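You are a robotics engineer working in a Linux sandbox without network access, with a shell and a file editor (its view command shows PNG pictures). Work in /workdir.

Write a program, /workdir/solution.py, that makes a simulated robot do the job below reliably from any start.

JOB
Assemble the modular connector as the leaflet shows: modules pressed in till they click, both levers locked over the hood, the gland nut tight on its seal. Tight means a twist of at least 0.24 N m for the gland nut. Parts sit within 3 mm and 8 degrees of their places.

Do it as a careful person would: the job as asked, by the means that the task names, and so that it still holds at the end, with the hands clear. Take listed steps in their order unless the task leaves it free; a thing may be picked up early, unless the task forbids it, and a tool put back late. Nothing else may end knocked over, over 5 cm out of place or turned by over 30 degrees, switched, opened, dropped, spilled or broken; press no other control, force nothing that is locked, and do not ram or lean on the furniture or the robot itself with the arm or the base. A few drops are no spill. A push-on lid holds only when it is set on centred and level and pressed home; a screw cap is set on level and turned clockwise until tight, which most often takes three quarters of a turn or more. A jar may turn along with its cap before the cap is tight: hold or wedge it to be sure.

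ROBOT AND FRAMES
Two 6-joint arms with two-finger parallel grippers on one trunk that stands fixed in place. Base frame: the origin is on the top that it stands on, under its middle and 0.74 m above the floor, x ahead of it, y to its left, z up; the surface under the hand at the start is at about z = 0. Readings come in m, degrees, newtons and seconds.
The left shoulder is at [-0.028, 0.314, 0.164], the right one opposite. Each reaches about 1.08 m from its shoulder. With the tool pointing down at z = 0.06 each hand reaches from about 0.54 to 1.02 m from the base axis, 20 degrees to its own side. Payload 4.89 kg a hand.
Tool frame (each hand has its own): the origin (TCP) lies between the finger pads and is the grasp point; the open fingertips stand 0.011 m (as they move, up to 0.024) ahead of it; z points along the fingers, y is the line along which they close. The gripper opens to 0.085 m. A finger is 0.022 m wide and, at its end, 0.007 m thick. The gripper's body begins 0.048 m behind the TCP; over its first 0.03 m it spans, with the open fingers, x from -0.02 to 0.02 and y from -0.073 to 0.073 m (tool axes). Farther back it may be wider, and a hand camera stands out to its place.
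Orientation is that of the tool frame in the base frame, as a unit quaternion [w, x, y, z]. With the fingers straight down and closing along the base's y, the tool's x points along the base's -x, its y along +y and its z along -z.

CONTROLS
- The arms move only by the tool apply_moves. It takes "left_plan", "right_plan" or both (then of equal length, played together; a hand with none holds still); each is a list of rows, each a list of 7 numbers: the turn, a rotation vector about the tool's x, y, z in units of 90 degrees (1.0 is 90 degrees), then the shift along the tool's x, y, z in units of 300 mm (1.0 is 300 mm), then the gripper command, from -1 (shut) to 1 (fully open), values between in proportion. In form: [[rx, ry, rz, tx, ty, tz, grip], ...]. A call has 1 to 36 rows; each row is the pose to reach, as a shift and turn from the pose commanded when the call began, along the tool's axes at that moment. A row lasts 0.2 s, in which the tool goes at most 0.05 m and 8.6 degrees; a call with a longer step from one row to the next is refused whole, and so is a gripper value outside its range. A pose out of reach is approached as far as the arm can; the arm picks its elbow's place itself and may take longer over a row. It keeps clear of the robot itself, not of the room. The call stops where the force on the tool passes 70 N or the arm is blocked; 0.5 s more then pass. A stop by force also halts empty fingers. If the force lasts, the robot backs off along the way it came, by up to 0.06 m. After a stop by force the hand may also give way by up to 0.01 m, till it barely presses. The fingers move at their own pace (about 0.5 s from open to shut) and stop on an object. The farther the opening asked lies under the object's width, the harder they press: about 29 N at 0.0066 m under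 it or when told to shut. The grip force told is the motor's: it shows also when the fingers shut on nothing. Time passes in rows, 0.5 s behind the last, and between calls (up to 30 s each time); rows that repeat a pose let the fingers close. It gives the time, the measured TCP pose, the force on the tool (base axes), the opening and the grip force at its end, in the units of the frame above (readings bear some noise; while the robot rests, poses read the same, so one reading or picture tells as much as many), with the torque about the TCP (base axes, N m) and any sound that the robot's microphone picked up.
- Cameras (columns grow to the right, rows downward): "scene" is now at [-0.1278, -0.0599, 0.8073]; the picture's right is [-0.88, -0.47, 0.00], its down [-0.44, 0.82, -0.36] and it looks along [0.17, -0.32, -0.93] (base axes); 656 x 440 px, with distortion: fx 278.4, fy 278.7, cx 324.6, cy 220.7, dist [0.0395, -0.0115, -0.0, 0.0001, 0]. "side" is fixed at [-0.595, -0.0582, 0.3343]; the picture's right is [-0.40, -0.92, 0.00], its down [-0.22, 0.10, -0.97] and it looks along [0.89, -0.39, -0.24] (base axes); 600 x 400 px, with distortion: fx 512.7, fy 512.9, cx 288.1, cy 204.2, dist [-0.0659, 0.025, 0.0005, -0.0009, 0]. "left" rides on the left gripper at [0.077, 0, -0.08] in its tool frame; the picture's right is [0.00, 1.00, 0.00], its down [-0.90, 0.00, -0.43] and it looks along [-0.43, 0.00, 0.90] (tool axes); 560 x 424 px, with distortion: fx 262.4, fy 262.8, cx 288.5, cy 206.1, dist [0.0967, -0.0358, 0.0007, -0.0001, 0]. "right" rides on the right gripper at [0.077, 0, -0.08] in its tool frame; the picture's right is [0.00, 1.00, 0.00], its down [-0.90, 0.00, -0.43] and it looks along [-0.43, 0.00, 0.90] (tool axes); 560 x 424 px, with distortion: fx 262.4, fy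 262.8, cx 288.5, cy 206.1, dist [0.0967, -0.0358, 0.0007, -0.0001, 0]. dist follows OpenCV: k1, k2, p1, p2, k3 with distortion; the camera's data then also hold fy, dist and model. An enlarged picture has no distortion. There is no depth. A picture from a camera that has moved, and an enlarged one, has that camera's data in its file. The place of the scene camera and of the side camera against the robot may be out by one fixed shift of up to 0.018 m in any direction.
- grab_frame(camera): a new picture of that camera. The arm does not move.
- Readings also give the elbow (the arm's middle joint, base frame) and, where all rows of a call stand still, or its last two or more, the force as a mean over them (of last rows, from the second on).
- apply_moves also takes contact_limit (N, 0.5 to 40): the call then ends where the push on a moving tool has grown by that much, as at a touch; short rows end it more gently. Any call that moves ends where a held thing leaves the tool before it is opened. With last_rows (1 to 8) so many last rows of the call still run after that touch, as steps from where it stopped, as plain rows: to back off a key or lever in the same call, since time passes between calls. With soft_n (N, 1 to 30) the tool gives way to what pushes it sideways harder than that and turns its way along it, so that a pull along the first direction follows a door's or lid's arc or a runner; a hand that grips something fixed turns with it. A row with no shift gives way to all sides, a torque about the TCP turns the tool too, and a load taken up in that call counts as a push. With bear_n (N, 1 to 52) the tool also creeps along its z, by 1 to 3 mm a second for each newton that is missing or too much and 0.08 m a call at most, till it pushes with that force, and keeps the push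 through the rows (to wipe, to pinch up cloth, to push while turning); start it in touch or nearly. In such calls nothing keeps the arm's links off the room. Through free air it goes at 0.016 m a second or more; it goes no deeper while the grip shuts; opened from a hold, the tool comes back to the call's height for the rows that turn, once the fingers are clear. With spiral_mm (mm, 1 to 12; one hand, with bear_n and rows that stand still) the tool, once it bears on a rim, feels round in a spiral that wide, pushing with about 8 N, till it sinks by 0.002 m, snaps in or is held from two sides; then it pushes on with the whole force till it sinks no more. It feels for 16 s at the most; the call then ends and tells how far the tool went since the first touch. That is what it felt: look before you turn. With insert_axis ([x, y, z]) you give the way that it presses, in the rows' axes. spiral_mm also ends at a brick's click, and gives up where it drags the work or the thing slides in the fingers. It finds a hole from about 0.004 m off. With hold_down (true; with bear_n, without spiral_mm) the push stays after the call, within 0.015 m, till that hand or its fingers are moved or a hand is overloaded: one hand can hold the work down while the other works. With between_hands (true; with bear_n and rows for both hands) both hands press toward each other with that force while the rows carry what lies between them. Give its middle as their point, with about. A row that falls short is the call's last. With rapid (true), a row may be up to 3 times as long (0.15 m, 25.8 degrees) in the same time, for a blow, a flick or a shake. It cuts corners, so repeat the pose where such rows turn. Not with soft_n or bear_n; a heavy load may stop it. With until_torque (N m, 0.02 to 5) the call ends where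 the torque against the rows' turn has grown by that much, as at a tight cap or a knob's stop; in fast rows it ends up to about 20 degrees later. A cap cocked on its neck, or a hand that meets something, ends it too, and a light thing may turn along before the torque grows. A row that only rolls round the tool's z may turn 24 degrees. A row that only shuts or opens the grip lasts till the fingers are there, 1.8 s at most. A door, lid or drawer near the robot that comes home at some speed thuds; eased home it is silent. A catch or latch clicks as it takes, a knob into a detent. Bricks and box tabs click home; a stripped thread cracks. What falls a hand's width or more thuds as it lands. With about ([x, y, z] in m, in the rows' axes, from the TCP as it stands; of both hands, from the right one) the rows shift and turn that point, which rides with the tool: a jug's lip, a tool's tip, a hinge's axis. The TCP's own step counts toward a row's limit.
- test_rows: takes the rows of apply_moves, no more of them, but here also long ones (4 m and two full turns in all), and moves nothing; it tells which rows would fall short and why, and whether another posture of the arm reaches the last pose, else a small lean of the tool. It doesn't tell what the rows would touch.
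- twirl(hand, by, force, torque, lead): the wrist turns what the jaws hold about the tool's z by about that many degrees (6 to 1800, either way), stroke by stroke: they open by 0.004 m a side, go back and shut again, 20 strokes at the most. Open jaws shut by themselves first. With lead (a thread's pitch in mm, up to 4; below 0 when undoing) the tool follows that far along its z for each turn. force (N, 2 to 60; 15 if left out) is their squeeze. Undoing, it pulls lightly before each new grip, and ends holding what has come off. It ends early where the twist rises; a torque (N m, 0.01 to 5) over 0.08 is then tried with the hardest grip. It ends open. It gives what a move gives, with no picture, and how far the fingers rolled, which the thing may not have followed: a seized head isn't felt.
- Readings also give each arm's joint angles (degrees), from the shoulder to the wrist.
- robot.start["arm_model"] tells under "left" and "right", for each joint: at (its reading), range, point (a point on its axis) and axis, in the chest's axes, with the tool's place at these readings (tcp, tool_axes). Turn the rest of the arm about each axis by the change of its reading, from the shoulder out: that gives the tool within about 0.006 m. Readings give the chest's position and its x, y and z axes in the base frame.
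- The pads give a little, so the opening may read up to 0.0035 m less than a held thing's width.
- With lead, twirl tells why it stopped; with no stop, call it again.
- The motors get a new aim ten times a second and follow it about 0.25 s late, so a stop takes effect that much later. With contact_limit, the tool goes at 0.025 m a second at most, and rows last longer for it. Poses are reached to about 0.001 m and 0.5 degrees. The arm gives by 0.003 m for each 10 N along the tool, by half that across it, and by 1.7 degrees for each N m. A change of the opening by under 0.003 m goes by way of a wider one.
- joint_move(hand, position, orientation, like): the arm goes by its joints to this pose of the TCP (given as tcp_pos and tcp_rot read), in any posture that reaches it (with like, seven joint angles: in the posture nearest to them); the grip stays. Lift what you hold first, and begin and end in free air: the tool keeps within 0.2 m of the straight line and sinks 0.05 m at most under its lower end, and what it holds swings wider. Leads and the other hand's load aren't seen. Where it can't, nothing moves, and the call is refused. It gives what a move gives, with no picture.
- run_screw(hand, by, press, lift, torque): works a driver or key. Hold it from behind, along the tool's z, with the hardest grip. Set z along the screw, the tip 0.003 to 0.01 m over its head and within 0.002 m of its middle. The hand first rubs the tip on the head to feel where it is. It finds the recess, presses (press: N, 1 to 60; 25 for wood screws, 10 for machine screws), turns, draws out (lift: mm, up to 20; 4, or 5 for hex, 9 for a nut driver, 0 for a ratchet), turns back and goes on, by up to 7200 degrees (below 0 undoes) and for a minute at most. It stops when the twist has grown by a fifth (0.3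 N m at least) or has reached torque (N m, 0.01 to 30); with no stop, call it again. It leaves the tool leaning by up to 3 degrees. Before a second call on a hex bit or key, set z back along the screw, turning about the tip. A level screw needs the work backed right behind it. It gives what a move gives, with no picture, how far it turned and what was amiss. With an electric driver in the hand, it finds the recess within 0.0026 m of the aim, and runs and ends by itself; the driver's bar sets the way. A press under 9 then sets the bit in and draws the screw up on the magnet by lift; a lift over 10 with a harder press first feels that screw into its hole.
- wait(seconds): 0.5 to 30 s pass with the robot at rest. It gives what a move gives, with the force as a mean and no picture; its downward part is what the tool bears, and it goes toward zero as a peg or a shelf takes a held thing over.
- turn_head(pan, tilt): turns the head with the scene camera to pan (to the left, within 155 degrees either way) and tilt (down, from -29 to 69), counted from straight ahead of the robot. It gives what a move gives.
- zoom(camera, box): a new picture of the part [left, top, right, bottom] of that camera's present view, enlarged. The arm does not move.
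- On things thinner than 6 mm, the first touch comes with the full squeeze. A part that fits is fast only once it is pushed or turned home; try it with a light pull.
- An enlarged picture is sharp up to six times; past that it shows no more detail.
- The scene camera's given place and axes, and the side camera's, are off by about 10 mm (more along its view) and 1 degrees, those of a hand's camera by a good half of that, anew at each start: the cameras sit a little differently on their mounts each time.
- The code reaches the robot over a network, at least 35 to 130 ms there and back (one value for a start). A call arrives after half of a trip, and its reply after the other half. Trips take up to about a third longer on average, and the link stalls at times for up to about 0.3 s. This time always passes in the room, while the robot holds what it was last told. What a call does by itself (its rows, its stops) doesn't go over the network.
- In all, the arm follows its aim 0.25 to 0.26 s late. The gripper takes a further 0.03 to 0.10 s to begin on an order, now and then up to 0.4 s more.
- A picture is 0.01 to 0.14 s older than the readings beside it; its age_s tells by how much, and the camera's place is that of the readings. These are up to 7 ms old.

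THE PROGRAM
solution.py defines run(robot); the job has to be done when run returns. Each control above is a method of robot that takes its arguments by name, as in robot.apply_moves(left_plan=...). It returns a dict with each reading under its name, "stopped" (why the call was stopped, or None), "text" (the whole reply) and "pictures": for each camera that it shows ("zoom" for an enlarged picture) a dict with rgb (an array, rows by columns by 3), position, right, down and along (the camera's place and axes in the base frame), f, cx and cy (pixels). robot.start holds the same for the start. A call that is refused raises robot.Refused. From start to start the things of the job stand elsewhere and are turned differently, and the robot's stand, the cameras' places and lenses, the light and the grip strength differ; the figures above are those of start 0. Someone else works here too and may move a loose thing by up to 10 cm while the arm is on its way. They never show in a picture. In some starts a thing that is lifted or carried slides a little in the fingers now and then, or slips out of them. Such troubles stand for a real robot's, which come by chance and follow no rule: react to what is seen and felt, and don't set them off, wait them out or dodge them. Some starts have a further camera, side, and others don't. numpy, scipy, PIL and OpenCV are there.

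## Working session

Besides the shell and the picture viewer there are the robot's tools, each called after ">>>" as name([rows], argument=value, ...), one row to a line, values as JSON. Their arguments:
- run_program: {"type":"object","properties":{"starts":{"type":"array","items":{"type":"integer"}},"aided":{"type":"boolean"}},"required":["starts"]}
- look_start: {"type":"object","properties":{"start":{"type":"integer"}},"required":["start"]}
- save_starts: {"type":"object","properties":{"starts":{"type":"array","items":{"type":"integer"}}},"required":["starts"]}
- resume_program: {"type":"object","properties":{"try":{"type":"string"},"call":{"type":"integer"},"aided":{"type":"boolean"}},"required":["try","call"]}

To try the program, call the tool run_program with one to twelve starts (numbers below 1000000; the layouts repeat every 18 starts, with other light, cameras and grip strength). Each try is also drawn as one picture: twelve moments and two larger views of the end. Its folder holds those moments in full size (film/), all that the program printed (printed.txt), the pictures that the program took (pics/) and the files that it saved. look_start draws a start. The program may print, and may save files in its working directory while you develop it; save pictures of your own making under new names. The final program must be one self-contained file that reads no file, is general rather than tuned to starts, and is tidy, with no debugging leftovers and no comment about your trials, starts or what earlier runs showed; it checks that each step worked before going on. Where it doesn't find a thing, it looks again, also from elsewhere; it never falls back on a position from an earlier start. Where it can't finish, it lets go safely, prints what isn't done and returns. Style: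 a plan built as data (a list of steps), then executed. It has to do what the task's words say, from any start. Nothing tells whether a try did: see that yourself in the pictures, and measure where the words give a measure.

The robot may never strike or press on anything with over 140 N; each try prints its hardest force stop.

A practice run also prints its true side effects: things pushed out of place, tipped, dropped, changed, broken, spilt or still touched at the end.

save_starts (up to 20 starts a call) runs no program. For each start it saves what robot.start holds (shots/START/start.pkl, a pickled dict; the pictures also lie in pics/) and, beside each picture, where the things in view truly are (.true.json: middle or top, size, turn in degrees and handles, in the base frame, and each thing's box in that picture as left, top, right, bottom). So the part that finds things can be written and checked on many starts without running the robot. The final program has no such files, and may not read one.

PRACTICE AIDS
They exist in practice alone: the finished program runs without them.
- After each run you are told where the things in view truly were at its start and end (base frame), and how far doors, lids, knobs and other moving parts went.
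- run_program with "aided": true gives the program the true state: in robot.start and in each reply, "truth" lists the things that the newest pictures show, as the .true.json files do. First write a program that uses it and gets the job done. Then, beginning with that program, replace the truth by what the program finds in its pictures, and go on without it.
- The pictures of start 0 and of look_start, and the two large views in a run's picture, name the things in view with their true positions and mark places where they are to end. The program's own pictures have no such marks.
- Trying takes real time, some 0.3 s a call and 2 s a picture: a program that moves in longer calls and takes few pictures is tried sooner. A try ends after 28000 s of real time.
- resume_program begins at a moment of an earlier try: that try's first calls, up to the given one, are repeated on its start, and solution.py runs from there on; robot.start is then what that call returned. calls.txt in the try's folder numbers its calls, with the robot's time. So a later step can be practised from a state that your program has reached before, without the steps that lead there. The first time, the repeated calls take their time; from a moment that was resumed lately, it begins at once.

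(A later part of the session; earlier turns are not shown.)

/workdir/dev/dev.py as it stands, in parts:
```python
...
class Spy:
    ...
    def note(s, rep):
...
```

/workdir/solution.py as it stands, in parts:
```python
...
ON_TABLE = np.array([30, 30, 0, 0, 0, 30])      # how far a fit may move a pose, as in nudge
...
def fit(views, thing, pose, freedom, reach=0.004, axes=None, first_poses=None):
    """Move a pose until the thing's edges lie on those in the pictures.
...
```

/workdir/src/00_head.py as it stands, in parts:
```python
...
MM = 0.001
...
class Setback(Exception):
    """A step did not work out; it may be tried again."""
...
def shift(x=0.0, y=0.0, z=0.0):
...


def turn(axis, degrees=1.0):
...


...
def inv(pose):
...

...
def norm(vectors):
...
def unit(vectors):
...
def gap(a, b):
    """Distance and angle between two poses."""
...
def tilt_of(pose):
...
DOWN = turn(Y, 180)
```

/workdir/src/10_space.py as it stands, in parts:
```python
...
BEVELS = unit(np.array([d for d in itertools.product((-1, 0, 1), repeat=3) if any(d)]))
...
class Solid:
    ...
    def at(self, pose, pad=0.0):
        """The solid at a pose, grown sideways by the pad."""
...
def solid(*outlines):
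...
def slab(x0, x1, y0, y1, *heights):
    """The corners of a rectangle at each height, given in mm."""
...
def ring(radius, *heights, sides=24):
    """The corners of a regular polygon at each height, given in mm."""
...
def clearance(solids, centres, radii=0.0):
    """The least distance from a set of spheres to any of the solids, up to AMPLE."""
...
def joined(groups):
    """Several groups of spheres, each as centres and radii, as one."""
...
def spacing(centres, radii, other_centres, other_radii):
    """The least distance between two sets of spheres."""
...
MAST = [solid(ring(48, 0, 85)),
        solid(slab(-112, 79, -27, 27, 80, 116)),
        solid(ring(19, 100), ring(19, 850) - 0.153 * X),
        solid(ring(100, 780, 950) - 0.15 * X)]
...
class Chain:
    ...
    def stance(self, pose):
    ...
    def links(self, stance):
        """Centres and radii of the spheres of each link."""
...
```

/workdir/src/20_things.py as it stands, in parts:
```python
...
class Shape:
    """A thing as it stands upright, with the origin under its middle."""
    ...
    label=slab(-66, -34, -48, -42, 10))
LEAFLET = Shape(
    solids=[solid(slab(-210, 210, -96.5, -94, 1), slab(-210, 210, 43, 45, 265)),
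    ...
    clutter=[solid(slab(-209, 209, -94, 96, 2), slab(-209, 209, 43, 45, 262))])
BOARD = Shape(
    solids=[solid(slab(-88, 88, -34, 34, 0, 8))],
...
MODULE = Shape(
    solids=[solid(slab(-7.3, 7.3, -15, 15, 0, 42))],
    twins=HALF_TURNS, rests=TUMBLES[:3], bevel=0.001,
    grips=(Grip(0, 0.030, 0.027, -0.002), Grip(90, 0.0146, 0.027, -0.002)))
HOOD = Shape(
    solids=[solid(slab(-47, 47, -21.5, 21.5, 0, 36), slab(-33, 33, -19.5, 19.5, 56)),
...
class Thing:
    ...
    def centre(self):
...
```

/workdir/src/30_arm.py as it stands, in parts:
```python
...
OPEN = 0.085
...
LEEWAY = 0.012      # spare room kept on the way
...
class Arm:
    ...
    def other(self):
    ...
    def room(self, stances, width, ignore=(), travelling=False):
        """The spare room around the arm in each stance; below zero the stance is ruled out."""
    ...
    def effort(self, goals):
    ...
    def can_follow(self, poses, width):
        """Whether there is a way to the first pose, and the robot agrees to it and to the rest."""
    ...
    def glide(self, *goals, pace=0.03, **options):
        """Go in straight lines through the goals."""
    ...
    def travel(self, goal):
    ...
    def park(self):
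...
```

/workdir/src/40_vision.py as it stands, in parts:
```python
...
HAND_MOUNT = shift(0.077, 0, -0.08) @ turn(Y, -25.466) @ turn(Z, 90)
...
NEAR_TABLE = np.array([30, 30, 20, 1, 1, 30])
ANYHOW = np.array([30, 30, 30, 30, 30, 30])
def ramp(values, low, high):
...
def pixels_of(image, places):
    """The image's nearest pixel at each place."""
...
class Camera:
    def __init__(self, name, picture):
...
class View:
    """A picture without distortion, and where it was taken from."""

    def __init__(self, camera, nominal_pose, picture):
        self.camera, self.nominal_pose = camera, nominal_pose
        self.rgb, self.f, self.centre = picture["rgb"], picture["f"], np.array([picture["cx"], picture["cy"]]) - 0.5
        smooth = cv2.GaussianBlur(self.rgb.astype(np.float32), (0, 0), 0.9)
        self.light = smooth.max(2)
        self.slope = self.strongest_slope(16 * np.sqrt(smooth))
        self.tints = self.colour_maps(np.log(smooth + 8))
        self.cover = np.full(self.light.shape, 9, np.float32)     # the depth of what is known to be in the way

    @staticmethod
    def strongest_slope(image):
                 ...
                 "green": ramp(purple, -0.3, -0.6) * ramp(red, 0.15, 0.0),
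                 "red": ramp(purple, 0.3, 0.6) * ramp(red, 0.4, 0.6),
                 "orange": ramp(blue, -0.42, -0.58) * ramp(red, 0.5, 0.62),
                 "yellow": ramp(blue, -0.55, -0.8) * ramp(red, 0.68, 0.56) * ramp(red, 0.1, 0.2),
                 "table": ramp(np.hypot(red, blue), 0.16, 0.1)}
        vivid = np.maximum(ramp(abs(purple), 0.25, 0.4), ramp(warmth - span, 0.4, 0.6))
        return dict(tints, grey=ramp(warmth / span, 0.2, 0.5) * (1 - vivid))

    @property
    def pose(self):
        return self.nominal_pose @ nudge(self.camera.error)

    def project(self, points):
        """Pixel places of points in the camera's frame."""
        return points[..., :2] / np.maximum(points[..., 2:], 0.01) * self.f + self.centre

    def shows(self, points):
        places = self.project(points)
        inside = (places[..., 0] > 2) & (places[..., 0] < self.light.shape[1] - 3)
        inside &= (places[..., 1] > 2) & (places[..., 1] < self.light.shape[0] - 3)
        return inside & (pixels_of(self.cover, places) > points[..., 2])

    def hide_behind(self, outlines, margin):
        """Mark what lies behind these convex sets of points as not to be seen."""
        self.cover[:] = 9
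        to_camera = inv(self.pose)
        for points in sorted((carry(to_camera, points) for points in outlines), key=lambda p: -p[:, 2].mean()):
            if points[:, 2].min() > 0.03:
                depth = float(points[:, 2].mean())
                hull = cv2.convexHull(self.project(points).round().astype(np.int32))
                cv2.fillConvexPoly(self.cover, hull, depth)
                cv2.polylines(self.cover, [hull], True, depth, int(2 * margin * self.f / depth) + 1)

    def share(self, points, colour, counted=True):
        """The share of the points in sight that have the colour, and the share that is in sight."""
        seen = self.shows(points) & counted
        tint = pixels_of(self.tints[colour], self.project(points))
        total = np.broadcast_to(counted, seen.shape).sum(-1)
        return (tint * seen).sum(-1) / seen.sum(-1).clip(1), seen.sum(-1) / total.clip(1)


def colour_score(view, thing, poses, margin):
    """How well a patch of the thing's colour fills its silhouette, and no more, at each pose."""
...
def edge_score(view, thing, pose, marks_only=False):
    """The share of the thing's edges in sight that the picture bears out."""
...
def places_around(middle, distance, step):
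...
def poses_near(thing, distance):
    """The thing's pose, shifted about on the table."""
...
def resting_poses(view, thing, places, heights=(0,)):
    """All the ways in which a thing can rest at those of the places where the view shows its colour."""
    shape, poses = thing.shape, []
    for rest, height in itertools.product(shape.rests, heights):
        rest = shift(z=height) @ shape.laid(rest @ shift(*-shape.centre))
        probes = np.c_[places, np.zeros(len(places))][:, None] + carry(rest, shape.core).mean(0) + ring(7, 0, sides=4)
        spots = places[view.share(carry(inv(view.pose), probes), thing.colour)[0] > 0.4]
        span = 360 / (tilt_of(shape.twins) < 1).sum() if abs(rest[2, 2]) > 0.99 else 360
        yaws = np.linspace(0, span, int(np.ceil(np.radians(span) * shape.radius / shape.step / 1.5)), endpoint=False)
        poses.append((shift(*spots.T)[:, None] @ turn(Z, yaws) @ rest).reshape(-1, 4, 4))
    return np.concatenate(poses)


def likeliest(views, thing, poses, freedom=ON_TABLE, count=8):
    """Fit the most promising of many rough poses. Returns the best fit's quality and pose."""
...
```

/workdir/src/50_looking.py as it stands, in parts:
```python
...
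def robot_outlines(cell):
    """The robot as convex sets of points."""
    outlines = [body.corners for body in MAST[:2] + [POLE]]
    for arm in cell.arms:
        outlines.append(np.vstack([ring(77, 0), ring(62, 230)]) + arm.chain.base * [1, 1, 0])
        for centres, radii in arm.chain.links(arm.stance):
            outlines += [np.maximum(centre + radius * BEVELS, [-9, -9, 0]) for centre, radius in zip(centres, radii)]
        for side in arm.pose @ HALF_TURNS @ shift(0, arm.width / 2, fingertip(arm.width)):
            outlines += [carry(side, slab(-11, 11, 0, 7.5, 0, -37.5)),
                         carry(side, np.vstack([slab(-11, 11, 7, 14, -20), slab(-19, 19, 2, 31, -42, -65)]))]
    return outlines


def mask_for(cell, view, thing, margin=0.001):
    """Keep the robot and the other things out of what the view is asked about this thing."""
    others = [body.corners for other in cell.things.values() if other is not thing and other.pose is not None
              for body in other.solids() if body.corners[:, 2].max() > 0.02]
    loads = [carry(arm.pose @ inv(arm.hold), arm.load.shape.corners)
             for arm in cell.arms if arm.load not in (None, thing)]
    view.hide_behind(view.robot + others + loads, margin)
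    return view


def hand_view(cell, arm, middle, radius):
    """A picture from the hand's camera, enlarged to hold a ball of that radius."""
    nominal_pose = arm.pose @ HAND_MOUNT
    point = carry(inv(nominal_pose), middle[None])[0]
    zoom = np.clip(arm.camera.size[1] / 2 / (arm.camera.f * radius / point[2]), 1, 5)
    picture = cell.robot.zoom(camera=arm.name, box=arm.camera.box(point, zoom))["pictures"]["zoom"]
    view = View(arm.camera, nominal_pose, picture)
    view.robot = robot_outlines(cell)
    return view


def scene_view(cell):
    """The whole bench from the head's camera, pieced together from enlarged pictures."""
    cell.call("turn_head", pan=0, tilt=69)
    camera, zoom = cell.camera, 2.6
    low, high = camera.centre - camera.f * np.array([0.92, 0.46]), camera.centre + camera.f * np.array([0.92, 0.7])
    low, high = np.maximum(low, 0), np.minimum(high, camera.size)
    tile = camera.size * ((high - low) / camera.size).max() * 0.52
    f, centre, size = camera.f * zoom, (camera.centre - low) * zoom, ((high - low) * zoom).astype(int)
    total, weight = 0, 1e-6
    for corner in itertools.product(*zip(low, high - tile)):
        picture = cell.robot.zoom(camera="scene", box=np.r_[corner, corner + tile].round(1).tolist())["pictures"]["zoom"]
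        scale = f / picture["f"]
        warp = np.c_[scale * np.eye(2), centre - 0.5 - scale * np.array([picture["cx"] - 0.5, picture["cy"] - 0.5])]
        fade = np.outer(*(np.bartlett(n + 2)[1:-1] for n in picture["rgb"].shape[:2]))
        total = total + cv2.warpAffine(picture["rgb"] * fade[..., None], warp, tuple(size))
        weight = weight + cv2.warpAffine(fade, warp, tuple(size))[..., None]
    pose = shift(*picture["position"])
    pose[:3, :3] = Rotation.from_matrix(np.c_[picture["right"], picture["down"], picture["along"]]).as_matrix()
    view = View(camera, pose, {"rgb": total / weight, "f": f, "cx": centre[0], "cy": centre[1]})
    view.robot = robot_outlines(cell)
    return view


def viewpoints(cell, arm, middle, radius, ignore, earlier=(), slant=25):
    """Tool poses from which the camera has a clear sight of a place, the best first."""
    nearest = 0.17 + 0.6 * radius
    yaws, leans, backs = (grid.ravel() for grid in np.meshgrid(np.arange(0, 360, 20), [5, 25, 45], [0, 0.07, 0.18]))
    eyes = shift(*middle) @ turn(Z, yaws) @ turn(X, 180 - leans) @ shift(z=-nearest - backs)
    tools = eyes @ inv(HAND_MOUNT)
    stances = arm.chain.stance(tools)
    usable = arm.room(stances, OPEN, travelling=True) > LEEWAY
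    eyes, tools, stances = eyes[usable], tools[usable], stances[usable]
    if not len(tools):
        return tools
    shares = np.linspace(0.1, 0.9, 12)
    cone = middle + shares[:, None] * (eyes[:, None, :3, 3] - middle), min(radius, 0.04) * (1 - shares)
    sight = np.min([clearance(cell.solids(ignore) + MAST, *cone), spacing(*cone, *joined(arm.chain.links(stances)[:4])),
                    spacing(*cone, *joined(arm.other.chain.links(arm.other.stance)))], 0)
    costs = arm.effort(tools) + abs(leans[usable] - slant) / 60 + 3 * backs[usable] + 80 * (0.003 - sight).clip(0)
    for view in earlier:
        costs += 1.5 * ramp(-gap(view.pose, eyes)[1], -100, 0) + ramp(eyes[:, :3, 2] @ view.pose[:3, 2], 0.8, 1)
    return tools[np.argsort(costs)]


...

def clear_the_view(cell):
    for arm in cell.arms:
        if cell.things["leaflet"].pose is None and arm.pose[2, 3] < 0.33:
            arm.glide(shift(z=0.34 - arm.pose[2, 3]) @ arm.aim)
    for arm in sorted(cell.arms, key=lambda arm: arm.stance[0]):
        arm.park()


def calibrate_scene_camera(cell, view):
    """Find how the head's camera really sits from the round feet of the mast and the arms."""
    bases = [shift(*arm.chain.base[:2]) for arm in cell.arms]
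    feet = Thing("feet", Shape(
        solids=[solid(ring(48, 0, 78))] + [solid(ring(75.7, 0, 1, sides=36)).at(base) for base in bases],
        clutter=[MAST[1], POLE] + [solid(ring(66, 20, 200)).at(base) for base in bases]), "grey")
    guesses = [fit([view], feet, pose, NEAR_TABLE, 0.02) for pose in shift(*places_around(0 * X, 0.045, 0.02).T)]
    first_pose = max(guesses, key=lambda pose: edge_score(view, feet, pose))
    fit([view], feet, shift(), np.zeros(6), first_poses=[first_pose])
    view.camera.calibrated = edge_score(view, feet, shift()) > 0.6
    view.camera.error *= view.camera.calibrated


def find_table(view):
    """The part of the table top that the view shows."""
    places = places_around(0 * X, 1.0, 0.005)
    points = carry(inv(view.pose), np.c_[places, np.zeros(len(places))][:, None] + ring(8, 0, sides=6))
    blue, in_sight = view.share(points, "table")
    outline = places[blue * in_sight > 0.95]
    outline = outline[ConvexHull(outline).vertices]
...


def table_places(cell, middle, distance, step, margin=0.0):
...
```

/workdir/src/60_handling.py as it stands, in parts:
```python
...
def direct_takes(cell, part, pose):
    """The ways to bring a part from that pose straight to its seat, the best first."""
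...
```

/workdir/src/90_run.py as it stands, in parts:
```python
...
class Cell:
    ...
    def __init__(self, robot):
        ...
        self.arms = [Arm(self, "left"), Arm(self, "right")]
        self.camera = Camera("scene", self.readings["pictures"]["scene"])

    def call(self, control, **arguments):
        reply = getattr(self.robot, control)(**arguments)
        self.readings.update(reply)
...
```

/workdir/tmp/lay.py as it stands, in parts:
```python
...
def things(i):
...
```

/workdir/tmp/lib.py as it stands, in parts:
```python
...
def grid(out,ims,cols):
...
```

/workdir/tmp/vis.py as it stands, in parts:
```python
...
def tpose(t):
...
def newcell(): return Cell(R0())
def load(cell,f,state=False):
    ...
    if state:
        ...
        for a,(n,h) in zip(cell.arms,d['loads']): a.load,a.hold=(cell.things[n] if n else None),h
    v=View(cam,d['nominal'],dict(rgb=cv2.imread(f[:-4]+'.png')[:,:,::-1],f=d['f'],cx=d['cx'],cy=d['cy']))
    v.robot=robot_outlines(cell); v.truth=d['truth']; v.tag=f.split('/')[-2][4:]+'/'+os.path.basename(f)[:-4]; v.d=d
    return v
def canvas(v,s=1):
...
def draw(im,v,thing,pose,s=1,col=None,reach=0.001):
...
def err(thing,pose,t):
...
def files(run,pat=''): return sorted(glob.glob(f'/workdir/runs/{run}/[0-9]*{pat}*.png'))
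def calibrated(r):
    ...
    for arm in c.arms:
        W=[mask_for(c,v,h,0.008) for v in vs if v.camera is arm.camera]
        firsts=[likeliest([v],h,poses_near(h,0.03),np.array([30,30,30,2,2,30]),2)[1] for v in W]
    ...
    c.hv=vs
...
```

View /workdir/tmp/a.jpg

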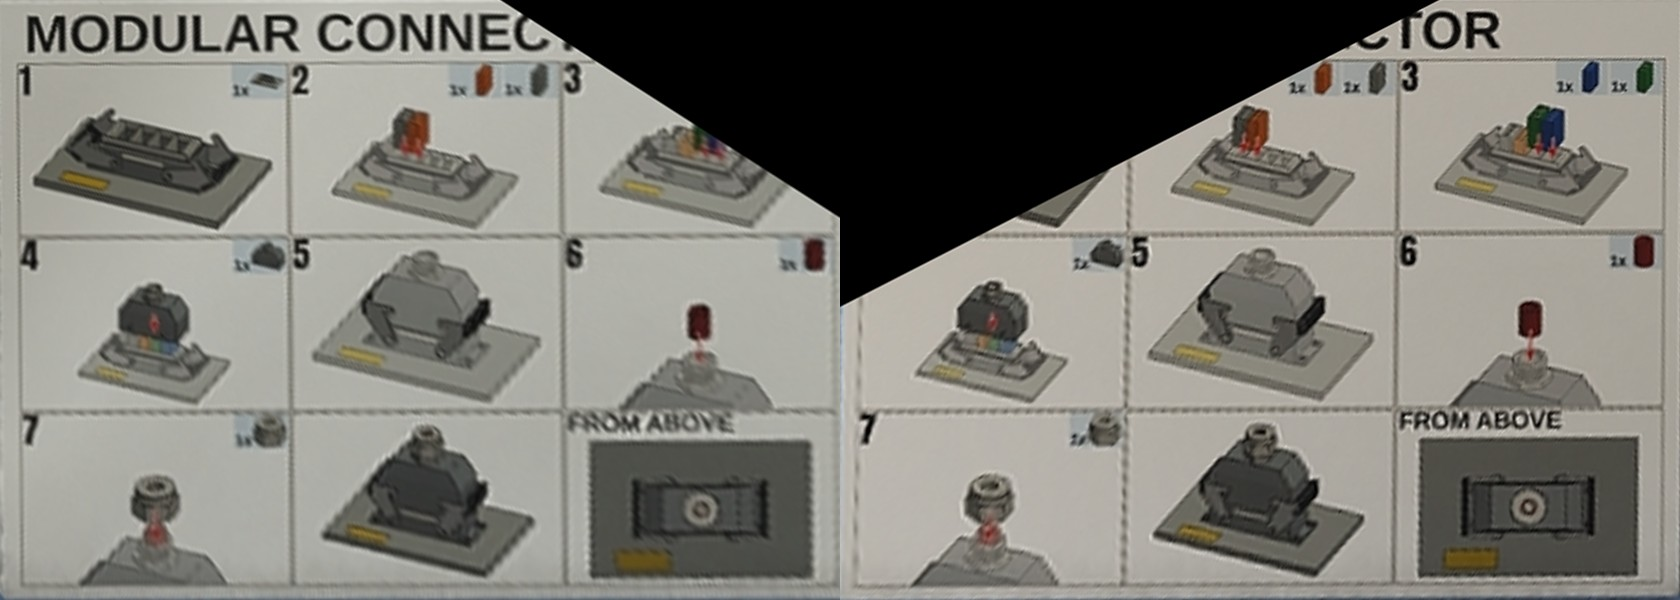

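```bash
cd /workdir && python3 - <<'E'
p='src/20_things.py'; s=open(p).read()
old=s[s.index("LEAFLET = Shape("):s.index("BOARD = Shape(")]
s=s.replace(old,'''PAGE = shift(0, -0.0965, 0.001) @ turn(X, 60.5)
LEAFLET = Shape(
    solids=[solid(slab(-210, 210, 0, 304, -1, 0)).at(PAGE), solid(slab(-210, 210, -94, 96.5, 0, 2))],
    marks=[carry(PAGE, slab(82, 192, 11, 81, 0))],
    clutter=[solid(slab(-209, 209, -93, 96, 2), slab(-209, 209, 52, 54, 260))],
    core=carry(PAGE, np.array([(x, y, 0) for x in range(-190, 191, 38) for y in (20, 70, 120)]) * MM))
''')
open(p,'w').write(s)

p='src/40_vision.py'; s=open(p).read()
s=s.replace('''        self.cover = np.full(self.light.shape, 9, np.float32)     # the depth of what is known to be in the way
''','''        self.cover = np.full(self.light.shape, 9, np.float32)     # the depth of what is known to be in the way
        self.taken = np.zeros(self.light.shape, np.uint8)         # where other things account for a colour
''')
old=s[s.index("    def hide_behind("):s.index("    def share(")]
s=s.replace(old,'''    def paint(self, mask, outlines, margin, value=None):
        """Fill in the silhouettes of convex sets of points, with a value or else with their depth."""
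        to_camera = inv(self.pose)
        for points in sorted((carry(to_camera, points) for points in outlines), key=lambda p: -p[:, 2].mean()):
            ahead, behind = points[points[:, 2] > 0.03], points[points[:, 2] <= 0.03, None]
            cuts = behind + (ahead - behind) * (0.03 - behind[..., 2:]) / (ahead - behind)[..., 2:]
            if len(ahead):
                depth = float(ahead[:, 2].mean())
                hull = cv2.convexHull(self.project(np.vstack([ahead, *cuts])).round().astype(np.int32))
                cv2.fillConvexPoly(mask, hull, value or depth)
                cv2.polylines(mask, [hull], True, value or depth, int(2 * margin * self.f / depth) + 1)

''')
s=s.replace('''        seen = self.shows(points) & counted
        tint = pixels_of(self.tints[colour], self.project(points))
''','''        places = self.project(points)
        seen = self.shows(points) & counted & (pixels_of(self.taken, places) == 0)
        tint = pixels_of(self.tints[colour], places)
''')
s=s.replace('''    def __init__(self, camera, nominal_pose, picture):
        self.camera, self.nominal_pose = camera, nominal_pose
''','''    def __init__(self, camera, nominal_pose, picture, robot_outlines):
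        self.camera, self.nominal_pose, self.robot_outlines = camera, nominal_pose, robot_outlines
''')
open(p,'w').write(s)

p='src/50_looking.py'; s=open(p).read()
old=s[s.index("def mask_for("):s.index("def hand_view(")]
s=s.replace(old,'''def mask_for(cell, view, thing):
    """Keep the robot and the other things out of what the view is asked about this thing."""
    margin = 0.0012 if view.camera.calibrated and view.camera is not cell.camera else 0.003
    others = [(other, body.corners) for other in cell.things.values() if other is not thing and other.pose is not None
              for body in other.solids()]
    view.cover[:], view.taken[:] = 9, 0
    view.paint(view.cover, view.robot_outlines + [points for _, points in others if np.ptp(points[:, 2]) > 0.012], margin)
    view.paint(view.cover, [carry(arm.pose @ inv(arm.hold), arm.load.shape.corners)
                            for arm in cell.arms if arm.load not in (None, thing)], margin)
    view.paint(view.taken, [points for other, points in others if other.colour == thing.colour], margin, 1)
    return view


''')
s=s.replace('''    view = View(arm.camera, nominal_pose, picture)
    view.robot = robot_outlines(cell)
    return view
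''','''    return View(arm.camera, nominal_pose, picture, robot_outlines(cell))
''')
s=s.replace('''    view = View(camera, pose, {"rgb": total / weight, "f": f, "cx": centre[0], "cy": centre[1]})
    view.robot = robot_outlines(cell)
    return view
''','''    return View(camera, pose, {"rgb": total / weight, "f": f, "cx": centre[0], "cy": centre[1]}, robot_outlines(cell))
''')
open(p,'w').write(s)
E
cd tmp; sed -i "s/cy=d\['cy'\]))/cy=d['cy']),robot_outlines(cell))/; s/v.robot=robot_outlines(cell); //; s/mask_for(c,v,h,0.008)/mask_for(c,v,h)/" vis.py
cat > v4.py <<'E'
from vis import *
ims=[]
for f in sorted(sum([glob.glob(f'/workdir/runs/{a}*/0[01]*scene.png') for a in sys.argv[1:]],[])):
    c=newcell(); v=load(c,f); calibrate_scene_camera(c,v); c.table=find_table(mask_for(c,v,c.housing)); out=[]; t0=time.time()
    im=canvas(v); ims.append(im); Q={}
    for n,t in c.things.items():
        mask_for(c,v,t); Q[n],t.pose=likeliest([v],t,resting_poses(v,t,table_places(c,0*X,1,t.shape.step)))
        if t.pose is not None: draw(im,v,t,t.pose)
    dt=time.time()-t0
    for n,t in c.things.items():
        if t.pose is None: out.append(n+' none'); continue
        mask_for(c,v,t); v.paint(v.cover,[carry(t.pose,t.shape.corners)],0.005,0.01)
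        q2,p2=likeliest([v],t,resting_poses(v,t,table_places(c,0*X,1,t.shape.step)))
        e=err(t,t.pose,v.truth[n]) if n in v.truth else np.zeros(3)
        out.append(f'{n[:4]} {Q[n]:.2f}/{q2:.2f}'+(f' !{e}' if norm(e[:2])>3.5 or (e[2]>8 and v.truth[n]['tilt']<45) else ''))
    print(v.tag,c.camera.calibrated,f'{dt:.0f}s',*out,sep=' | ')
grid('a',ims[:2],1)
E
export OMP_NUM_THREADS=1; timeout 500 python3 v4.py 015
```

```text
start0/010_scene | True | 4s | leaf 0.84/0.39 | hous 0.96/0.00 | boar 0.98/0.00 | hood 0.90/0.34 | blue 0.65/0.00 ![  4.36  -2.8  112.05] | gree 0.86/0.00 | oran 0.91/0.00 | grey 0.92/0.31 | seal 0.89/0.00 | nut 0.86/0.75
start1/010_scene | True | 4s | leaf 0.75/0.39 | hous 0.91/0.00 | boar 0.95/0.00 | hood 0.87/0.35 | blue 0.95/0.00 | gree 0.91/0.00 | oran 0.88/0.00 | grey 0.93/0.44 | seal 0.85/0.00 | nut 0.75/0.82
start4/010_scene | True | 5s | leaf 0.65/0.58 ![  0.41  -1.16 179.35] | hous 0.90/0.18 | boar 0.96/0.27 | hood 0.87/0.38 | blue 0.99/0.00 | gree 0.92/0.00 | oran 0.95/0.00 | grey 0.91/0.35 | seal 0.85/0.00 | nut 0.80/0.68
start5/009_scene | True | 4s | leaf 0.91/0.55 | hous 0.90/0.00 | boar 0.90/0.00 | hood 0.84/0.35 | blue 0.96/0.00 | gree 0.94/0.00 | oran 0.93/0.00 | grey 0.95/0.57 | seal 0.93/0.00 | nut 0.89/0.36
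start8/011_scene | True | 14s | leaf 0.45/0.33 | hous 0.90/0.49 | boar 0.95/0.54 | hood 0.91/0.51 | blue 0.96/0.00 | gree 0.85/0.00 | oran 0.93/0.00 | grey 0.91/0.58 | seal 0.86/0.00 | nut 0.85/0.81
start9/009_scene | True | 4s | leaf 0.87/0.38 | hous 0.97/0.00 | boar 0.99/0.00 | hood 0.92/0.36 | blue 0.92/0.00 | gree 0.95/0.00 | oran 0.90/0.00 | grey 0.92/0.31 | seal 0.94/0.00 | nut 0.41/0.37 ![565.89 358.93  92.58]
```

```bash
cd /workdir/tmp && cat > v6.py <<'E'
from vis import *
ims=[]
for r in (1,4,8):
    c=newcell(); v=load(c,files(f'015_start{r}','scene')[0]); calibrate_scene_camera(c,v); t=c.things['leaflet']; c.table=find_table(mask_for(c,v,t))
    T=tpose(load(newcell(),files(f'015_start{r}')[-1]).truth['leaflet'])
    P=resting_poses(v,t,table_places(c,0*X,1,t.shape.step)); s=colour_score(v,t,P,t.shape.step); k=np.argsort(-s)[:5]
    p=fit([v],t,T,ON_TABLE); print(r,s[k],gap(T,P[k]),colour_score(v,t,T[None],t.shape.step),edge_score(v,t,p),colour_score(v,t,p[None],0.003))
    q,p2=likeliest([v],t,P); print(gap(p,p2))
    im=draw(canvas(v),v,t,p); t.pose=p
    for n,t in list(c.things.items())[1:]:
        mask_for(c,v,t); _,t.pose=likeliest([v],t,resting_poses(v,t,table_places(c,0*X,1,t.shape.step)))
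    v.paint(v.cover,[carry(t.pose,t.shape.corners)],0.005,0.01)
    q2,p2=likeliest([v],t,resting_poses(v,t,table_places(c,0*X,1,t.shape.step))); print('nut',q2,p2[:3,3],t.pose[:3,3],tilt_of(p2)); draw(im,v,t,p2,1,(255,0,255))
    ims.append(im)
grid('a',ims[2:],1)
E
python3 v6.py
```

```text
1 [0.88 0.86 0.86 0.86 0.83] (array([0.01, 0.06, 0.05, 0.07, 0.09]), array([  4.12, 166.47, 158.24, 166.47, 166.47])) [0.82] 0.7276616098579328 [0.8]
(np.float64(8.969316714743773e-05), np.float64(0.0012605784673162073))
nut 0.8171019843772607 [0.25 0.73 0.01] [0.27 0.21 0.  ] 89.99999999999999
4 [0.89 0.86 0.84 0.83 0.83] (array([0.09, 0.02, 0.24, 0.13, 0.11]), array([160.47, 178.35, 136.  , 167.53, 167.53])) [0.79] 0.784 [0.75]
(np.float64(0.0005181597237503865), np.float64(179.71473814380366))
nut 0.6753996354313578 [0.24 0.71 0.01] [0.21 0.11 0.  ] 89.99999999999999
8 [0.86 0.85 0.84 0.83 0.81] (array([0.08, 0.1 , 0.08, 0.1 , 0.24]), array([151.53, 151.53, 158.59, 144.47, 144.47])) [0.91] 0.8496533891229213 [0.9]
(np.float64(0.0732828186155966), np.float64(179.95726044579857))
nut 0.8071915121431704 [0.25 0.72 0.01] [0.38 0.24 0.  ] 89.99999999999999
```

View /workdir/tmp/a.jpg

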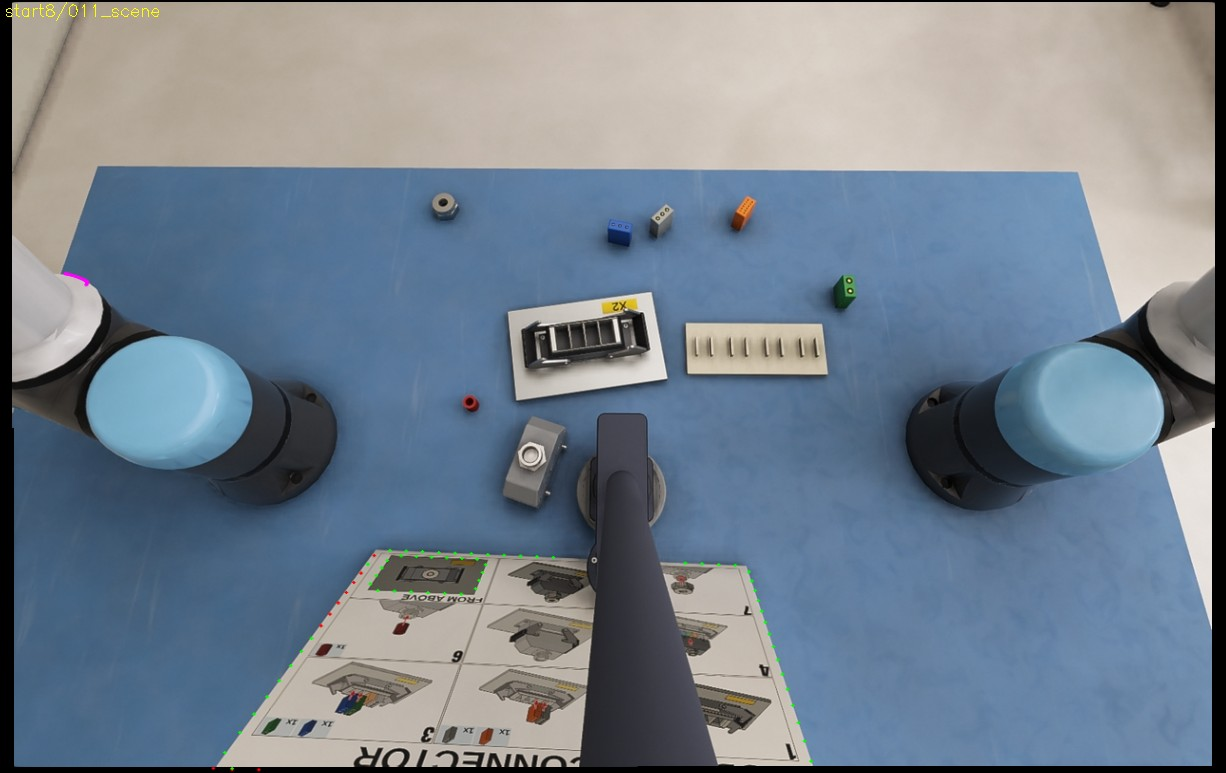

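```bash
cd /workdir && python3 - <<'E'
p='src/40_vision.py'; s=open(p).read()
s=s.replace('''        poses.append((shift(*spots.T)[:, None] @ turn(Z, yaws) @ rest).reshape(-1, 4, 4))
    return np.concatenate(poses)
''','''        poses.append((shift(*spots.T)[:, None] @ turn(Z, yaws) @ rest).reshape(-1, 4, 4))
    poses = np.concatenate(poses)
    facing_the_robot = (poses[:, :2, 1] * poses[:, :2, 3]).sum(1) > 0
    return poses[facing_the_robot] if shape is LEAFLET else poses
''')
open(p,'w').write(s)

p='src/50_looking.py'; s=open(p).read()
s=s.replace("centre + radius * BEVELS, [-9, -9, 0]) for centre, radius in zip(centres, radii)]","centre + 1.2 * radius * BEVELS, -X - Y) for centre, radius in zip(centres, radii)]")
s=s.replace("np.maximum(centre + 1.2 * radius * BEVELS, -X - Y)","centre + 1.2 * radius * BEVELS")
s=s.replace('''    f, centre, size = camera.f * zoom, (camera.centre - low) * zoom, ((high - low) * zoom).astype(int)
''','''    f, centre, size = camera.f * zoom, (camera.centre - low - 5) * zoom, ((high - low - 10) * zoom).astype(int)
''')
s=s.replace("np.array([0.92, 0.46]), camera.centre + camera.f * np.array([0.92, 0.7])","np.array([0.92, 0.52]), camera.centre + camera.f * np.array([0.92, 0.7])")
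old=s[s.index("def viewpoints("):s.index("def clear_the_view(")]
s=s.replace(old,'''def viewpoints(cell, arm, middle, radius, ignore, earlier, slant, side):
    """Tool poses from which the camera has a clear sight of a place, the best first."""
    nearest = 0.17 + 0.6 * radius
    yaws, leans, backs = (grid.ravel() for grid in np.meshgrid(np.arange(0, 360, 20), [3, 25, 45], [0, 0.07, 0.18]))
    eyes = shift(*middle) @ turn(Z, yaws) @ turn(X, 180 - leans) @ shift(z=-nearest - backs)
    tools = eyes @ inv(HAND_MOUNT)
    stances = arm.chain.stance(tools)
    usable = arm.room(stances, OPEN, travelling=True) > LEEWAY
    eyes, tools, stances = eyes[usable], tools[usable], stances[usable]
    if not len(tools):
        return tools
    shares = np.linspace(0.1, 0.9, 12)
    cone = middle + shares[:, None] * (eyes[:, None, :3, 3] - middle), min(radius, 0.03) * (1 - shares)
    sight = np.min([clearance(cell.solids(ignore) + MAST, *cone), spacing(*cone, *joined(arm.chain.links(stances)[:4])),
                    spacing(*cone, *joined(arm.other.chain.links(arm.other.stance)))], 0)
    costs = arm.effort(tools) + abs(leans[usable] - slant) / 20 + 3 * backs[usable] + 150 * (0.003 - sight).clip(0)
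    costs += 6 * eyes[:, :3, 2] @ side
    for view in earlier:
        costs += 1.5 * ramp(gap(view.pose, eyes)[1], 100, 0) + ramp(eyes[:, :3, 2] @ view.pose[:3, 2], 0.8, 1)
    return tools[np.argsort(costs)]


def look_at(cell, arm, middle, radius, ignore=(), earlier=(), slant=25, side=0 * X):
    """Take a picture of a place, unlike the earlier ones or from a given side; None if the arm can't get there."""
    arm.other.park()
    for tool in viewpoints(cell, arm, middle, radius, ignore, earlier, slant, side)[:6]:
        if arm.can_follow(tool[None], OPEN):
            arm.opening = OPEN
            arm.travel(tool)
            return hand_view(cell, arm, middle, radius)
    return None


''')
old=s[s.index("def clear_the_view("):]
s=s.replace(old,'').rstrip()+'\n'
open(p,'w').write(s)

open('src/55_finding.py','w').write('''

# ---------------------------------------------------------------- finding things

MEASURED, SIGHTED, GUESSED = 0.001, 0.004, 0.012     # degrees of doubt about a pose


'''+old[old.index("def calibrate_scene_camera"):old.index("def find_table")]+'''def calibrate_hand_camera(cell, arm):
    """Find how a hand's camera really sits, and with it the housing's pose, from several sides."""
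    housing, tried, views, first_poses = cell.housing, [], [], []
    for slant in (25, 3, 45, 25, 25, 3, 45):
        view = len(views) < 4 and look_at(cell, arm, housing.centre, 0.13, [housing], tried, slant)
        if view:
            tried.append(mask_for(cell, view, housing))
            score, pose = likeliest([view], housing, poses_near(housing, 0.03), NEAR_TABLE, count=2)
            if score > 0.65:
                views.append(view)
                first_poses.append(pose)
    if len(views) >= 3:
        pose = fit(views, housing, housing.pose, ON_TABLE, 0.003, first_poses=first_poses)
        arm.camera.calibrated = min(edge_score(view, housing, pose) for view in views) > 0.5
    if not arm.camera.calibrated:
        arm.camera.error = np.zeros(6)
        raise Setback(f"the {arm.name} camera's views of the housing do not agree")
    cell.note(housing, pose, MEASURED)


'''+old[old.index("def find_table"):]+'''

def sight_things(cell, view):
    """Search a view for the things that are missing; the clearest finds are taken first."""
    for least in (0.72, 0.55):
        for thing in cell.missing:
            places = table_places(cell, 0 * X, 1.0, thing.shape.step)
            score, pose = likeliest([mask_for(cell, view, thing)], thing, resting_poses(view, thing, places))
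            if score > (least if thing.colour == "grey" and thing.shape.grips else 0.45):
                cell.note(thing, pose, SIGHTED if score > 0.72 and view.camera.calibrated else GUESSED)


def look_elsewhere(cell, unseen):
    """Send a hand's camera to the likeliest of the unseen places. Returns its view and the places left."""
    while len(unseen):
        near = norm(unseen[:, None] - unseen) < 0.08
        worth = near.sum(1) * np.exp(-norm(unseen - cell.heart) / 0.15)
        middle, unseen = unseen[worth.argmax()], unseen[norm(unseen - unseen[worth.argmax()]) > 0.04]
        for arm in sorted(cell.arms, key=lambda arm: abs(norm(arm.chain.base - middle) - 0.55)):
            if view := look_at(cell, arm, middle, 0.15):
                return view, unseen
    return None, unseen


def survey(cell, _=None):
    """Find everything afresh: with the head's camera, then with the hands' where that one cannot see."""
    for arm in cell.arms:
        if cell.things["leaflet"].pose is None and arm.pose[2, 3] < 0.33:
            arm.glide(shift(z=0.34 - arm.pose[2, 3]) @ arm.aim)
    for arm in sorted(cell.arms, key=lambda arm: arm.stance[0]):
        arm.park()
    view = scene_view(cell)
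    if not cell.camera.calibrated:
        calibrate_scene_camera(cell, view)
    for thing in cell.things.values():
        thing.pose = None
    cell.table = find_table(mask_for(cell, view, cell.housing))
    unseen = np.insert(table_places(cell, 0 * X, 1.0, 0.02, margin=0.01), 2, 0.01, axis=1)
    while view:
        sight_things(cell, view)
        if cell.things["leaflet"].pose is None:
            break
        unseen = unseen[~mask_for(cell, view, cell.housing).shows(carry(inv(view.pose), unseen[:, None] + ring(20, 0))).all(1)]
        unseen = unseen[clearance(cell.solids() + cell.feet, unseen[:, None]) > 0.005]
        if cell.housing.pose is not None:
            for arm in sorted(cell.arms, key=lambda arm: norm(arm.chain.base - cell.heart)):
                if not arm.camera.calibrated:
                    calibrate_hand_camera(cell, arm)
            for thing in cell.things.values():
                if thing.pose is not None and thing.shape.grips and thing.doubt == GUESSED:
                    inspect(cell, thing)
        if not cell.missing:
            return
        view, unseen = look_elsewhere(cell, unseen)
    raise Setback("not found: " + ", ".join(thing.name for thing in cell.missing))


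def measure(cell, views, part):
    """The quality and pose of the best fit of a part near its known place: resting, or else leaning."""
    places = places_around(part.centre, 0.025, part.shape.step)
    raised = clearance(cell.solids([part]), np.r_[part.centre[:2], 0.004][None]) < 0.01
    poses = resting_poses(views[0], part, places, (0, 0.009, 0.018) if raised else (0,))
    poses = np.concatenate([poses, part.pose[None]])
    score, pose = likeliest(views, part, poses[:-1])
    if len(views) > 1:
        free_score, free_pose = likeliest(views, part, poses, ANYHOW)
        if free_score > score + 0.05:
            return free_score, free_pose
    return score, pose


def end_patterns(views, pose):
    """How much pattern each end of a module shows, top and foot; NaN for an end that is not in sight."""
    face = np.array([(x, y, 0) for x in np.linspace(-4, 4, 9) for y in np.linspace(-11, 11, 23)]) * MM
    patterns = []
    for end in pose @ shift(z=0.042), pose @ DOWN:
        seen = [np.nan]
        for view in views:
            points = carry(inv(view.pose) @ end, face)
            points = points[view.shows(points)]
            if unit((inv(end) @ view.pose)[:3, 3])[2] > 0.4 and len(points) > 0.6 * len(face):
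                dark, bright = np.percentile(pixels_of(view.light, view.project(points)), [4, 90])
                seen.append((bright - dark) / (bright + 10))
        patterns.append(np.fmax.reduce(seen))
    return np.array(patterns)


def inspect(cell, part):
    """Measure a part's pose from close by; its pose becomes None if it is not there."""
    takers = [take.arm for take in direct_takes(cell, part, part.pose)[:1]]
    arms = sorted(cell.arms, key=lambda arm: (arm not in takers, arm is not cell.working_arm))
    views, score, ends_known = [], 0, part.shape is not MODULE
    for sign in (1, -1, 1, -1):
        lying = abs(part.pose[2, 2]) < 0.7
        side = sign * part.pose[:3, 2] * lying
        view = next(filter(None, (look_at(cell, arm, part.centre, part.shape.radius + 0.03, [part], views,
                                          45 if lying else 25, side) for arm in arms)), None)
        if view is None:
            break
        views.append(mask_for(cell, view, part))
        score, pose = measure(cell, views, part)
        if score < 0.35:
            break
        part.pose = pose @ END_FOR_END if part.shape is MODULE and pose[:3, 2] @ part.pose[:3, 2] < -0.5 else pose
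        if score > (0.62 if len(views) > 1 else 0.8) and (len(views) > 1 or tilt_of(pose) < 1):
            if ends_known := part.shape is not MODULE or not np.isnan(end_patterns(views, part.pose)).all():
                break
    if score < 0.55 or not ends_known:
        part.pose = None
    elif part.shape is MODULE and np.nan_to_num(end_patterns(views, part.pose), nan=0.2).argmax():
        part.pose = part.pose @ END_FOR_END
    part.doubt = MEASURED


def confirm(cell, arm, thing):
    """A last look before the hand goes down: nothing has moved, and the thing's pose is brought up to date."""
    view = hand_view(cell, arm, thing.centre, 0.12)
    for other in cell.things.values():
        if other.pose is not None:
            bare, in_sight = mask_for(cell, view, other).share(carry(inv(view.pose) @ other.pose, other.shape.core), "table")
            if bare > 0.5 and in_sight > 0.4:
                raise Setback(f"the {other.name} is no longer in its place")
    pose = fit([mask_for(cell, view, thing)], thing, thing.pose, ON_TABLE / 10, 0.005)
    before, after = edge_score(view, thing, thing.pose), edge_score(view, thing, pose)
    if max(before, after) < 0.45:
        raise Setback(f"the {thing.name} is not where it was")
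    if after > before + 0.05:
        cell.note(thing, pose, MEASURED)


def check_load(cell, arm):
    """Measure how the held part sits between the fingers."""
    part = arm.load
    expected = arm.pose @ inv(arm.hold)
    middle = carry(expected, part.shape.centre[None])[0]
    view = mask_for(cell, hand_view(cell, arm, middle, part.shape.radius + 0.015), part)
''')
p='src/20_things.py'; s=open(p).read()
s=s.replace("HOOD = Shape(","END_FOR_END = shift(z=0.042) @ DOWN\nHOOD = Shape(")
open(p,'w').write(s)
p='src/90_run.py'; s=open(p).read()
s=s.replace('''        self.camera = Camera("scene", self.readings["pictures"]["scene"])
''','''        self.camera = Camera("scene", self.readings["pictures"]["scene"])
        self.feet = [MAST[0]] + [solid(ring(76, 0, 200)).at(shift(*arm.chain.base[:2])) for arm in self.arms]
        self.table = None
''')
s=s.replace('''    @property
    def assembly(self):''','''    def note(self, thing, pose, doubt):
        thing.pose, thing.doubt = pose, doubt
        for part in self.assembly[1:] if thing is self.housing else ():
            part.pose = pose @ part.fitted

    @property
    def missing(self):
        return [thing for thing in self.things.values()
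                if thing.pose is None and thing.fitted is None and all(arm.load is not thing for arm in self.arms)]

    @property
    def heart(self):
        """The middle of the place where the work lies."""
        return np.mean([thing.centre for thing in self.things.values() if thing.pose is not None], 0)

    @property
    def assembly(self):''')
open(p,'w').write(s)
E
cd tmp; cat > v7.py <<'E'
from vis import *
ims=[]
for r in sorted(glob.glob('/workdir/runs/015*')):
    r=r.split('/')[-1]; c=calibrated(r); v=load(c,files(r,'scene')[0]); calibrate_scene_camera(c,v); c.housing.pose=None
    c.table=find_table(mask_for(c,v,c.housing)); t0=time.time(); sight_things(c,v); print(r,[t.name for t in c.missing],[t.name for t in c.things.values() if t.doubt==GUESSED],round(time.time()-t0))
    for n,t in c.things.items():
        if not t.shape.grips: continue
        vs=[mask_for(c,load(c,f),t) for f in files(r,n.split()[0])]
        if t.pose is None: t.pose=tpose(vs[0].truth[n])
        t0=time.time(); q1,p1=measure(c,vs[:1],t); q,p=measure(c,vs,t); t.pose=p
        print(f'  {n[:6]:6} {q1:.2f} {q:.2f} tilt {tilt_of(p):.0f} z {t.centre[2]*1e3:.1f}',err(t,p,vs[0].truth[n]).round(1),((carry(p1,t.shape.centre[None])[0]-t.centre)*1e3).round(1),end_patterns(vs,p) if 'mod' in n else '',f'{time.time()-t0:.1f}s')
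        if q<0.8 or 1<tilt_of(p)<80: ims+=[draw(canvas(v),v,t,p)[60:360,100:460] for v in vs]
grid('a',ims[:20],5)
E
export OMP_NUM_THREADS=1; timeout 500 python3 v7.py
```

```text
015_start0 [] ['blue module'] 4
  hood   0.81 0.84 tilt 0 z 37.0 [-0.4 -0.3  0.1] [-0.   0.2  0. ]  1.1s
  blue m 0.64 0.92 tilt 16 z 23.8 [ 0.5  0.4 15.7] [ 2.9 -0.3 -2.8] [0.69  nan] 0.8s
  green  0.96 0.90 tilt 0 z 21.0 [0.1 0.5 0.5] [0.  0.2 0. ] [0.71  nan] 0.9s
  orange 0.99 0.94 tilt 0 z 21.0 [-0.  -0.4  0. ] [0.1 0.2 0. ] [0.58  nan] 0.7s
  grey m 0.93 0.95 tilt 0 z 21.0 [-0.5 -0.1  0.3] [-0.  -0.1  0. ] [0.74  nan] 0.7s
  seal   1.00 1.00 tilt 0 z 10.5 [0.3 0.1 3.3] [-0.2  0.1  0. ]  0.6s
  nut    0.94 0.95 tilt 0 z 11.3 [-0.1  0.3  1.5] [ 0.  -0.2  0. ]  0.7s
015_start1 [] [] 3
  hood   0.88 0.85 tilt 0 z 37.0 [ 0.3 -0.4  0.5] [ 0.  -0.1  0. ]  1.2s
  blue m 0.99 0.96 tilt 90 z 7.3 [  0.    0.2 177.3] [-0.1  0.   0. ] [ nan 0.29] 1.0s
  green  0.87 0.90 tilt 0 z 21.0 [0.  0.5 0.4] [-0.2  0.3  0. ] [0.71  nan] 0.6s
  orange 0.99 0.95 tilt 0 z 21.0 [-0.2 -0.4  1.9] [0.  0.2 0. ] [0.42  nan] 0.7s
  grey m 0.94 0.96 tilt 90 z 7.3 [ 0.2  0.3 92.7] [0.3 0.2 0. ] [nan 0.6] 1.2s
  seal   1.00 1.00 tilt 0 z 10.5 [ 0.4 -0.2  6.8] [ 0.1 -0.   0. ]  0.5s
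  nut    0.92 0.89 tilt 0 z 11.3 [0.1 0.4 0.1] [0.1 0.  0. ]  0.7s
015_start4 [] [] 5
  hood   0.57 0.83 tilt 0 z 37.0 [0.7 0.2 0.7] [  8.2  -3.3 -12.6]  1.1s
  blue m 0.96 0.95 tilt 0 z 21.0 [-0.4 -0.1  0.9] [0.6 0.2 0. ] [0.71  nan] 0.8s
  green  0.82 0.82 tilt 0 z 21.0 [-0.1  0.5  0.3] [ 0.3 -0.4  0. ] [0.71  nan] 0.5s
  orange 0.96 0.95 tilt 0 z 21.0 [ 0.1 -0.6  0.2] [0.8 0.9 0. ] [0.53  nan] 0.5s
  grey m 0.99 0.93 tilt 0 z 21.0 [0.5 0.  0.7] [0.3 0.2 0. ] [0.73  nan] 0.8s
  seal   1.00 1.00 tilt 0 z 10.5 [-0.1  0.1  4.7] [ 0.  -0.1  0. ]  0.5s
  nut    0.91 0.94 tilt 0 z 11.3 [ 0.3 -0.   0.8] [-0.2  0.3  0. ]  0.8s
015_start5 [] [] 4
  hood   0.87 0.86 tilt 0 z 37.0 [-0.6  0.4  0.8] [ 0.  -0.1  0. ]  1.1s
  blue m 0.97 0.95 tilt 0 z 21.0 [ 0.3 -0.3  0.8] [-0.2 -0.2  0. ] [0.72  nan] 0.9s
  green  0.93 0.94 tilt 0 z 21.0 [-0.3  0.2  1.3] [-0.4  0.   0. ] [0.72  nan] 0.7s
  orange 0.99 0.95 tilt 90 z 7.3 [-0.1 -0.3 97.5] [-0.2  0.2  0. ] [nan nan] 1.1s
  grey m 0.98 0.97 tilt 1 z 20.6 [-0.1 -0.5  1. ] [0.2 0.1 0.4] [0.72  nan] 0.7s
  seal   1.00 1.00 tilt 0 z 10.5 [ 0.  -0.1  5.4] [0.  0.2 0. ]  0.5s
  nut    0.90 0.91 tilt 0 z 11.3 [-0.4  0.2  1.3] [0.1 0.1 0. ]  0.9s
015_start8 ['leaflet'] [] 29
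  hood   0.90 0.87 tilt 0 z 37.0 [0.  0.2 0.2] [-0.1 -0.   0. ]  1.3s
  blue m 0.96 0.97 tilt 0 z 21.0 [-0.5 -0.4  0.1] [ 0.1  0.1 -0. ] [0.68  nan] 0.8s
  green  0.96 0.90 tilt 0 z 21.0 [0.3 0.3 1. ] [ 0.  -0.1  0. ] [0.71  nan] 0.8s
  orange 0.96 0.96 tilt 0 z 21.0 [-0.4  0.1  1.3] [0.1 0.1 0. ] [0.47  nan] 0.8s
  grey m 0.96 0.96 tilt 0 z 21.0 [ 0.5 -0.2  0.1] [ 0.1 -0.  -0. ] [0.74  nan] 0.9s
  seal   1.00 1.00 tilt 0 z 10.5 [0.3 0.5 1.7] [-0.2 -0.2  0. ]  0.5s
  nut    0.95 0.95 tilt 0 z 11.3 [ 0.2 -0.4  0.8] [-0.1 -0.2 -0. ]  0.7s
015_start9 ['nut'] [] 5
  hood   0.86 0.82 tilt 0 z 37.0 [-0.  -0.6  0.5] [0.5 0.3 0. ]  1.1s
  blue m 0.95 0.96 tilt 0 z 21.0 [-0.5  0.1  0.8] [0.4 0.2 0. ] [0.72  nan] 0.8s
  green  0.96 0.89 tilt 90 z 7.3 [-0.5  0.4 23.5] [0.5 0.2 0. ] [ nan 0.63] 1.3s
  orange 0.98 0.97 tilt 0 z 21.0 [-0.8 -0.   0.5] [-0.  0.  0.] [0.51  nan] 0.8s
  grey m 0.93 0.97 tilt 0 z 21.0 [ 0.4 -0.4  0.6] [-0.2  0.5 -0. ] [0.74  nan] 0.7s
  seal   1.00 0.89 tilt 0 z 10.5 [-0.7 -0.2  4.6] [-0. -0.  0.]  0.5s
  nut    0.90 0.87 tilt 0 z 11.3 [-0.3 -0.8  2.2] [ 0.4 -0.  -0. ]  0.7s
```

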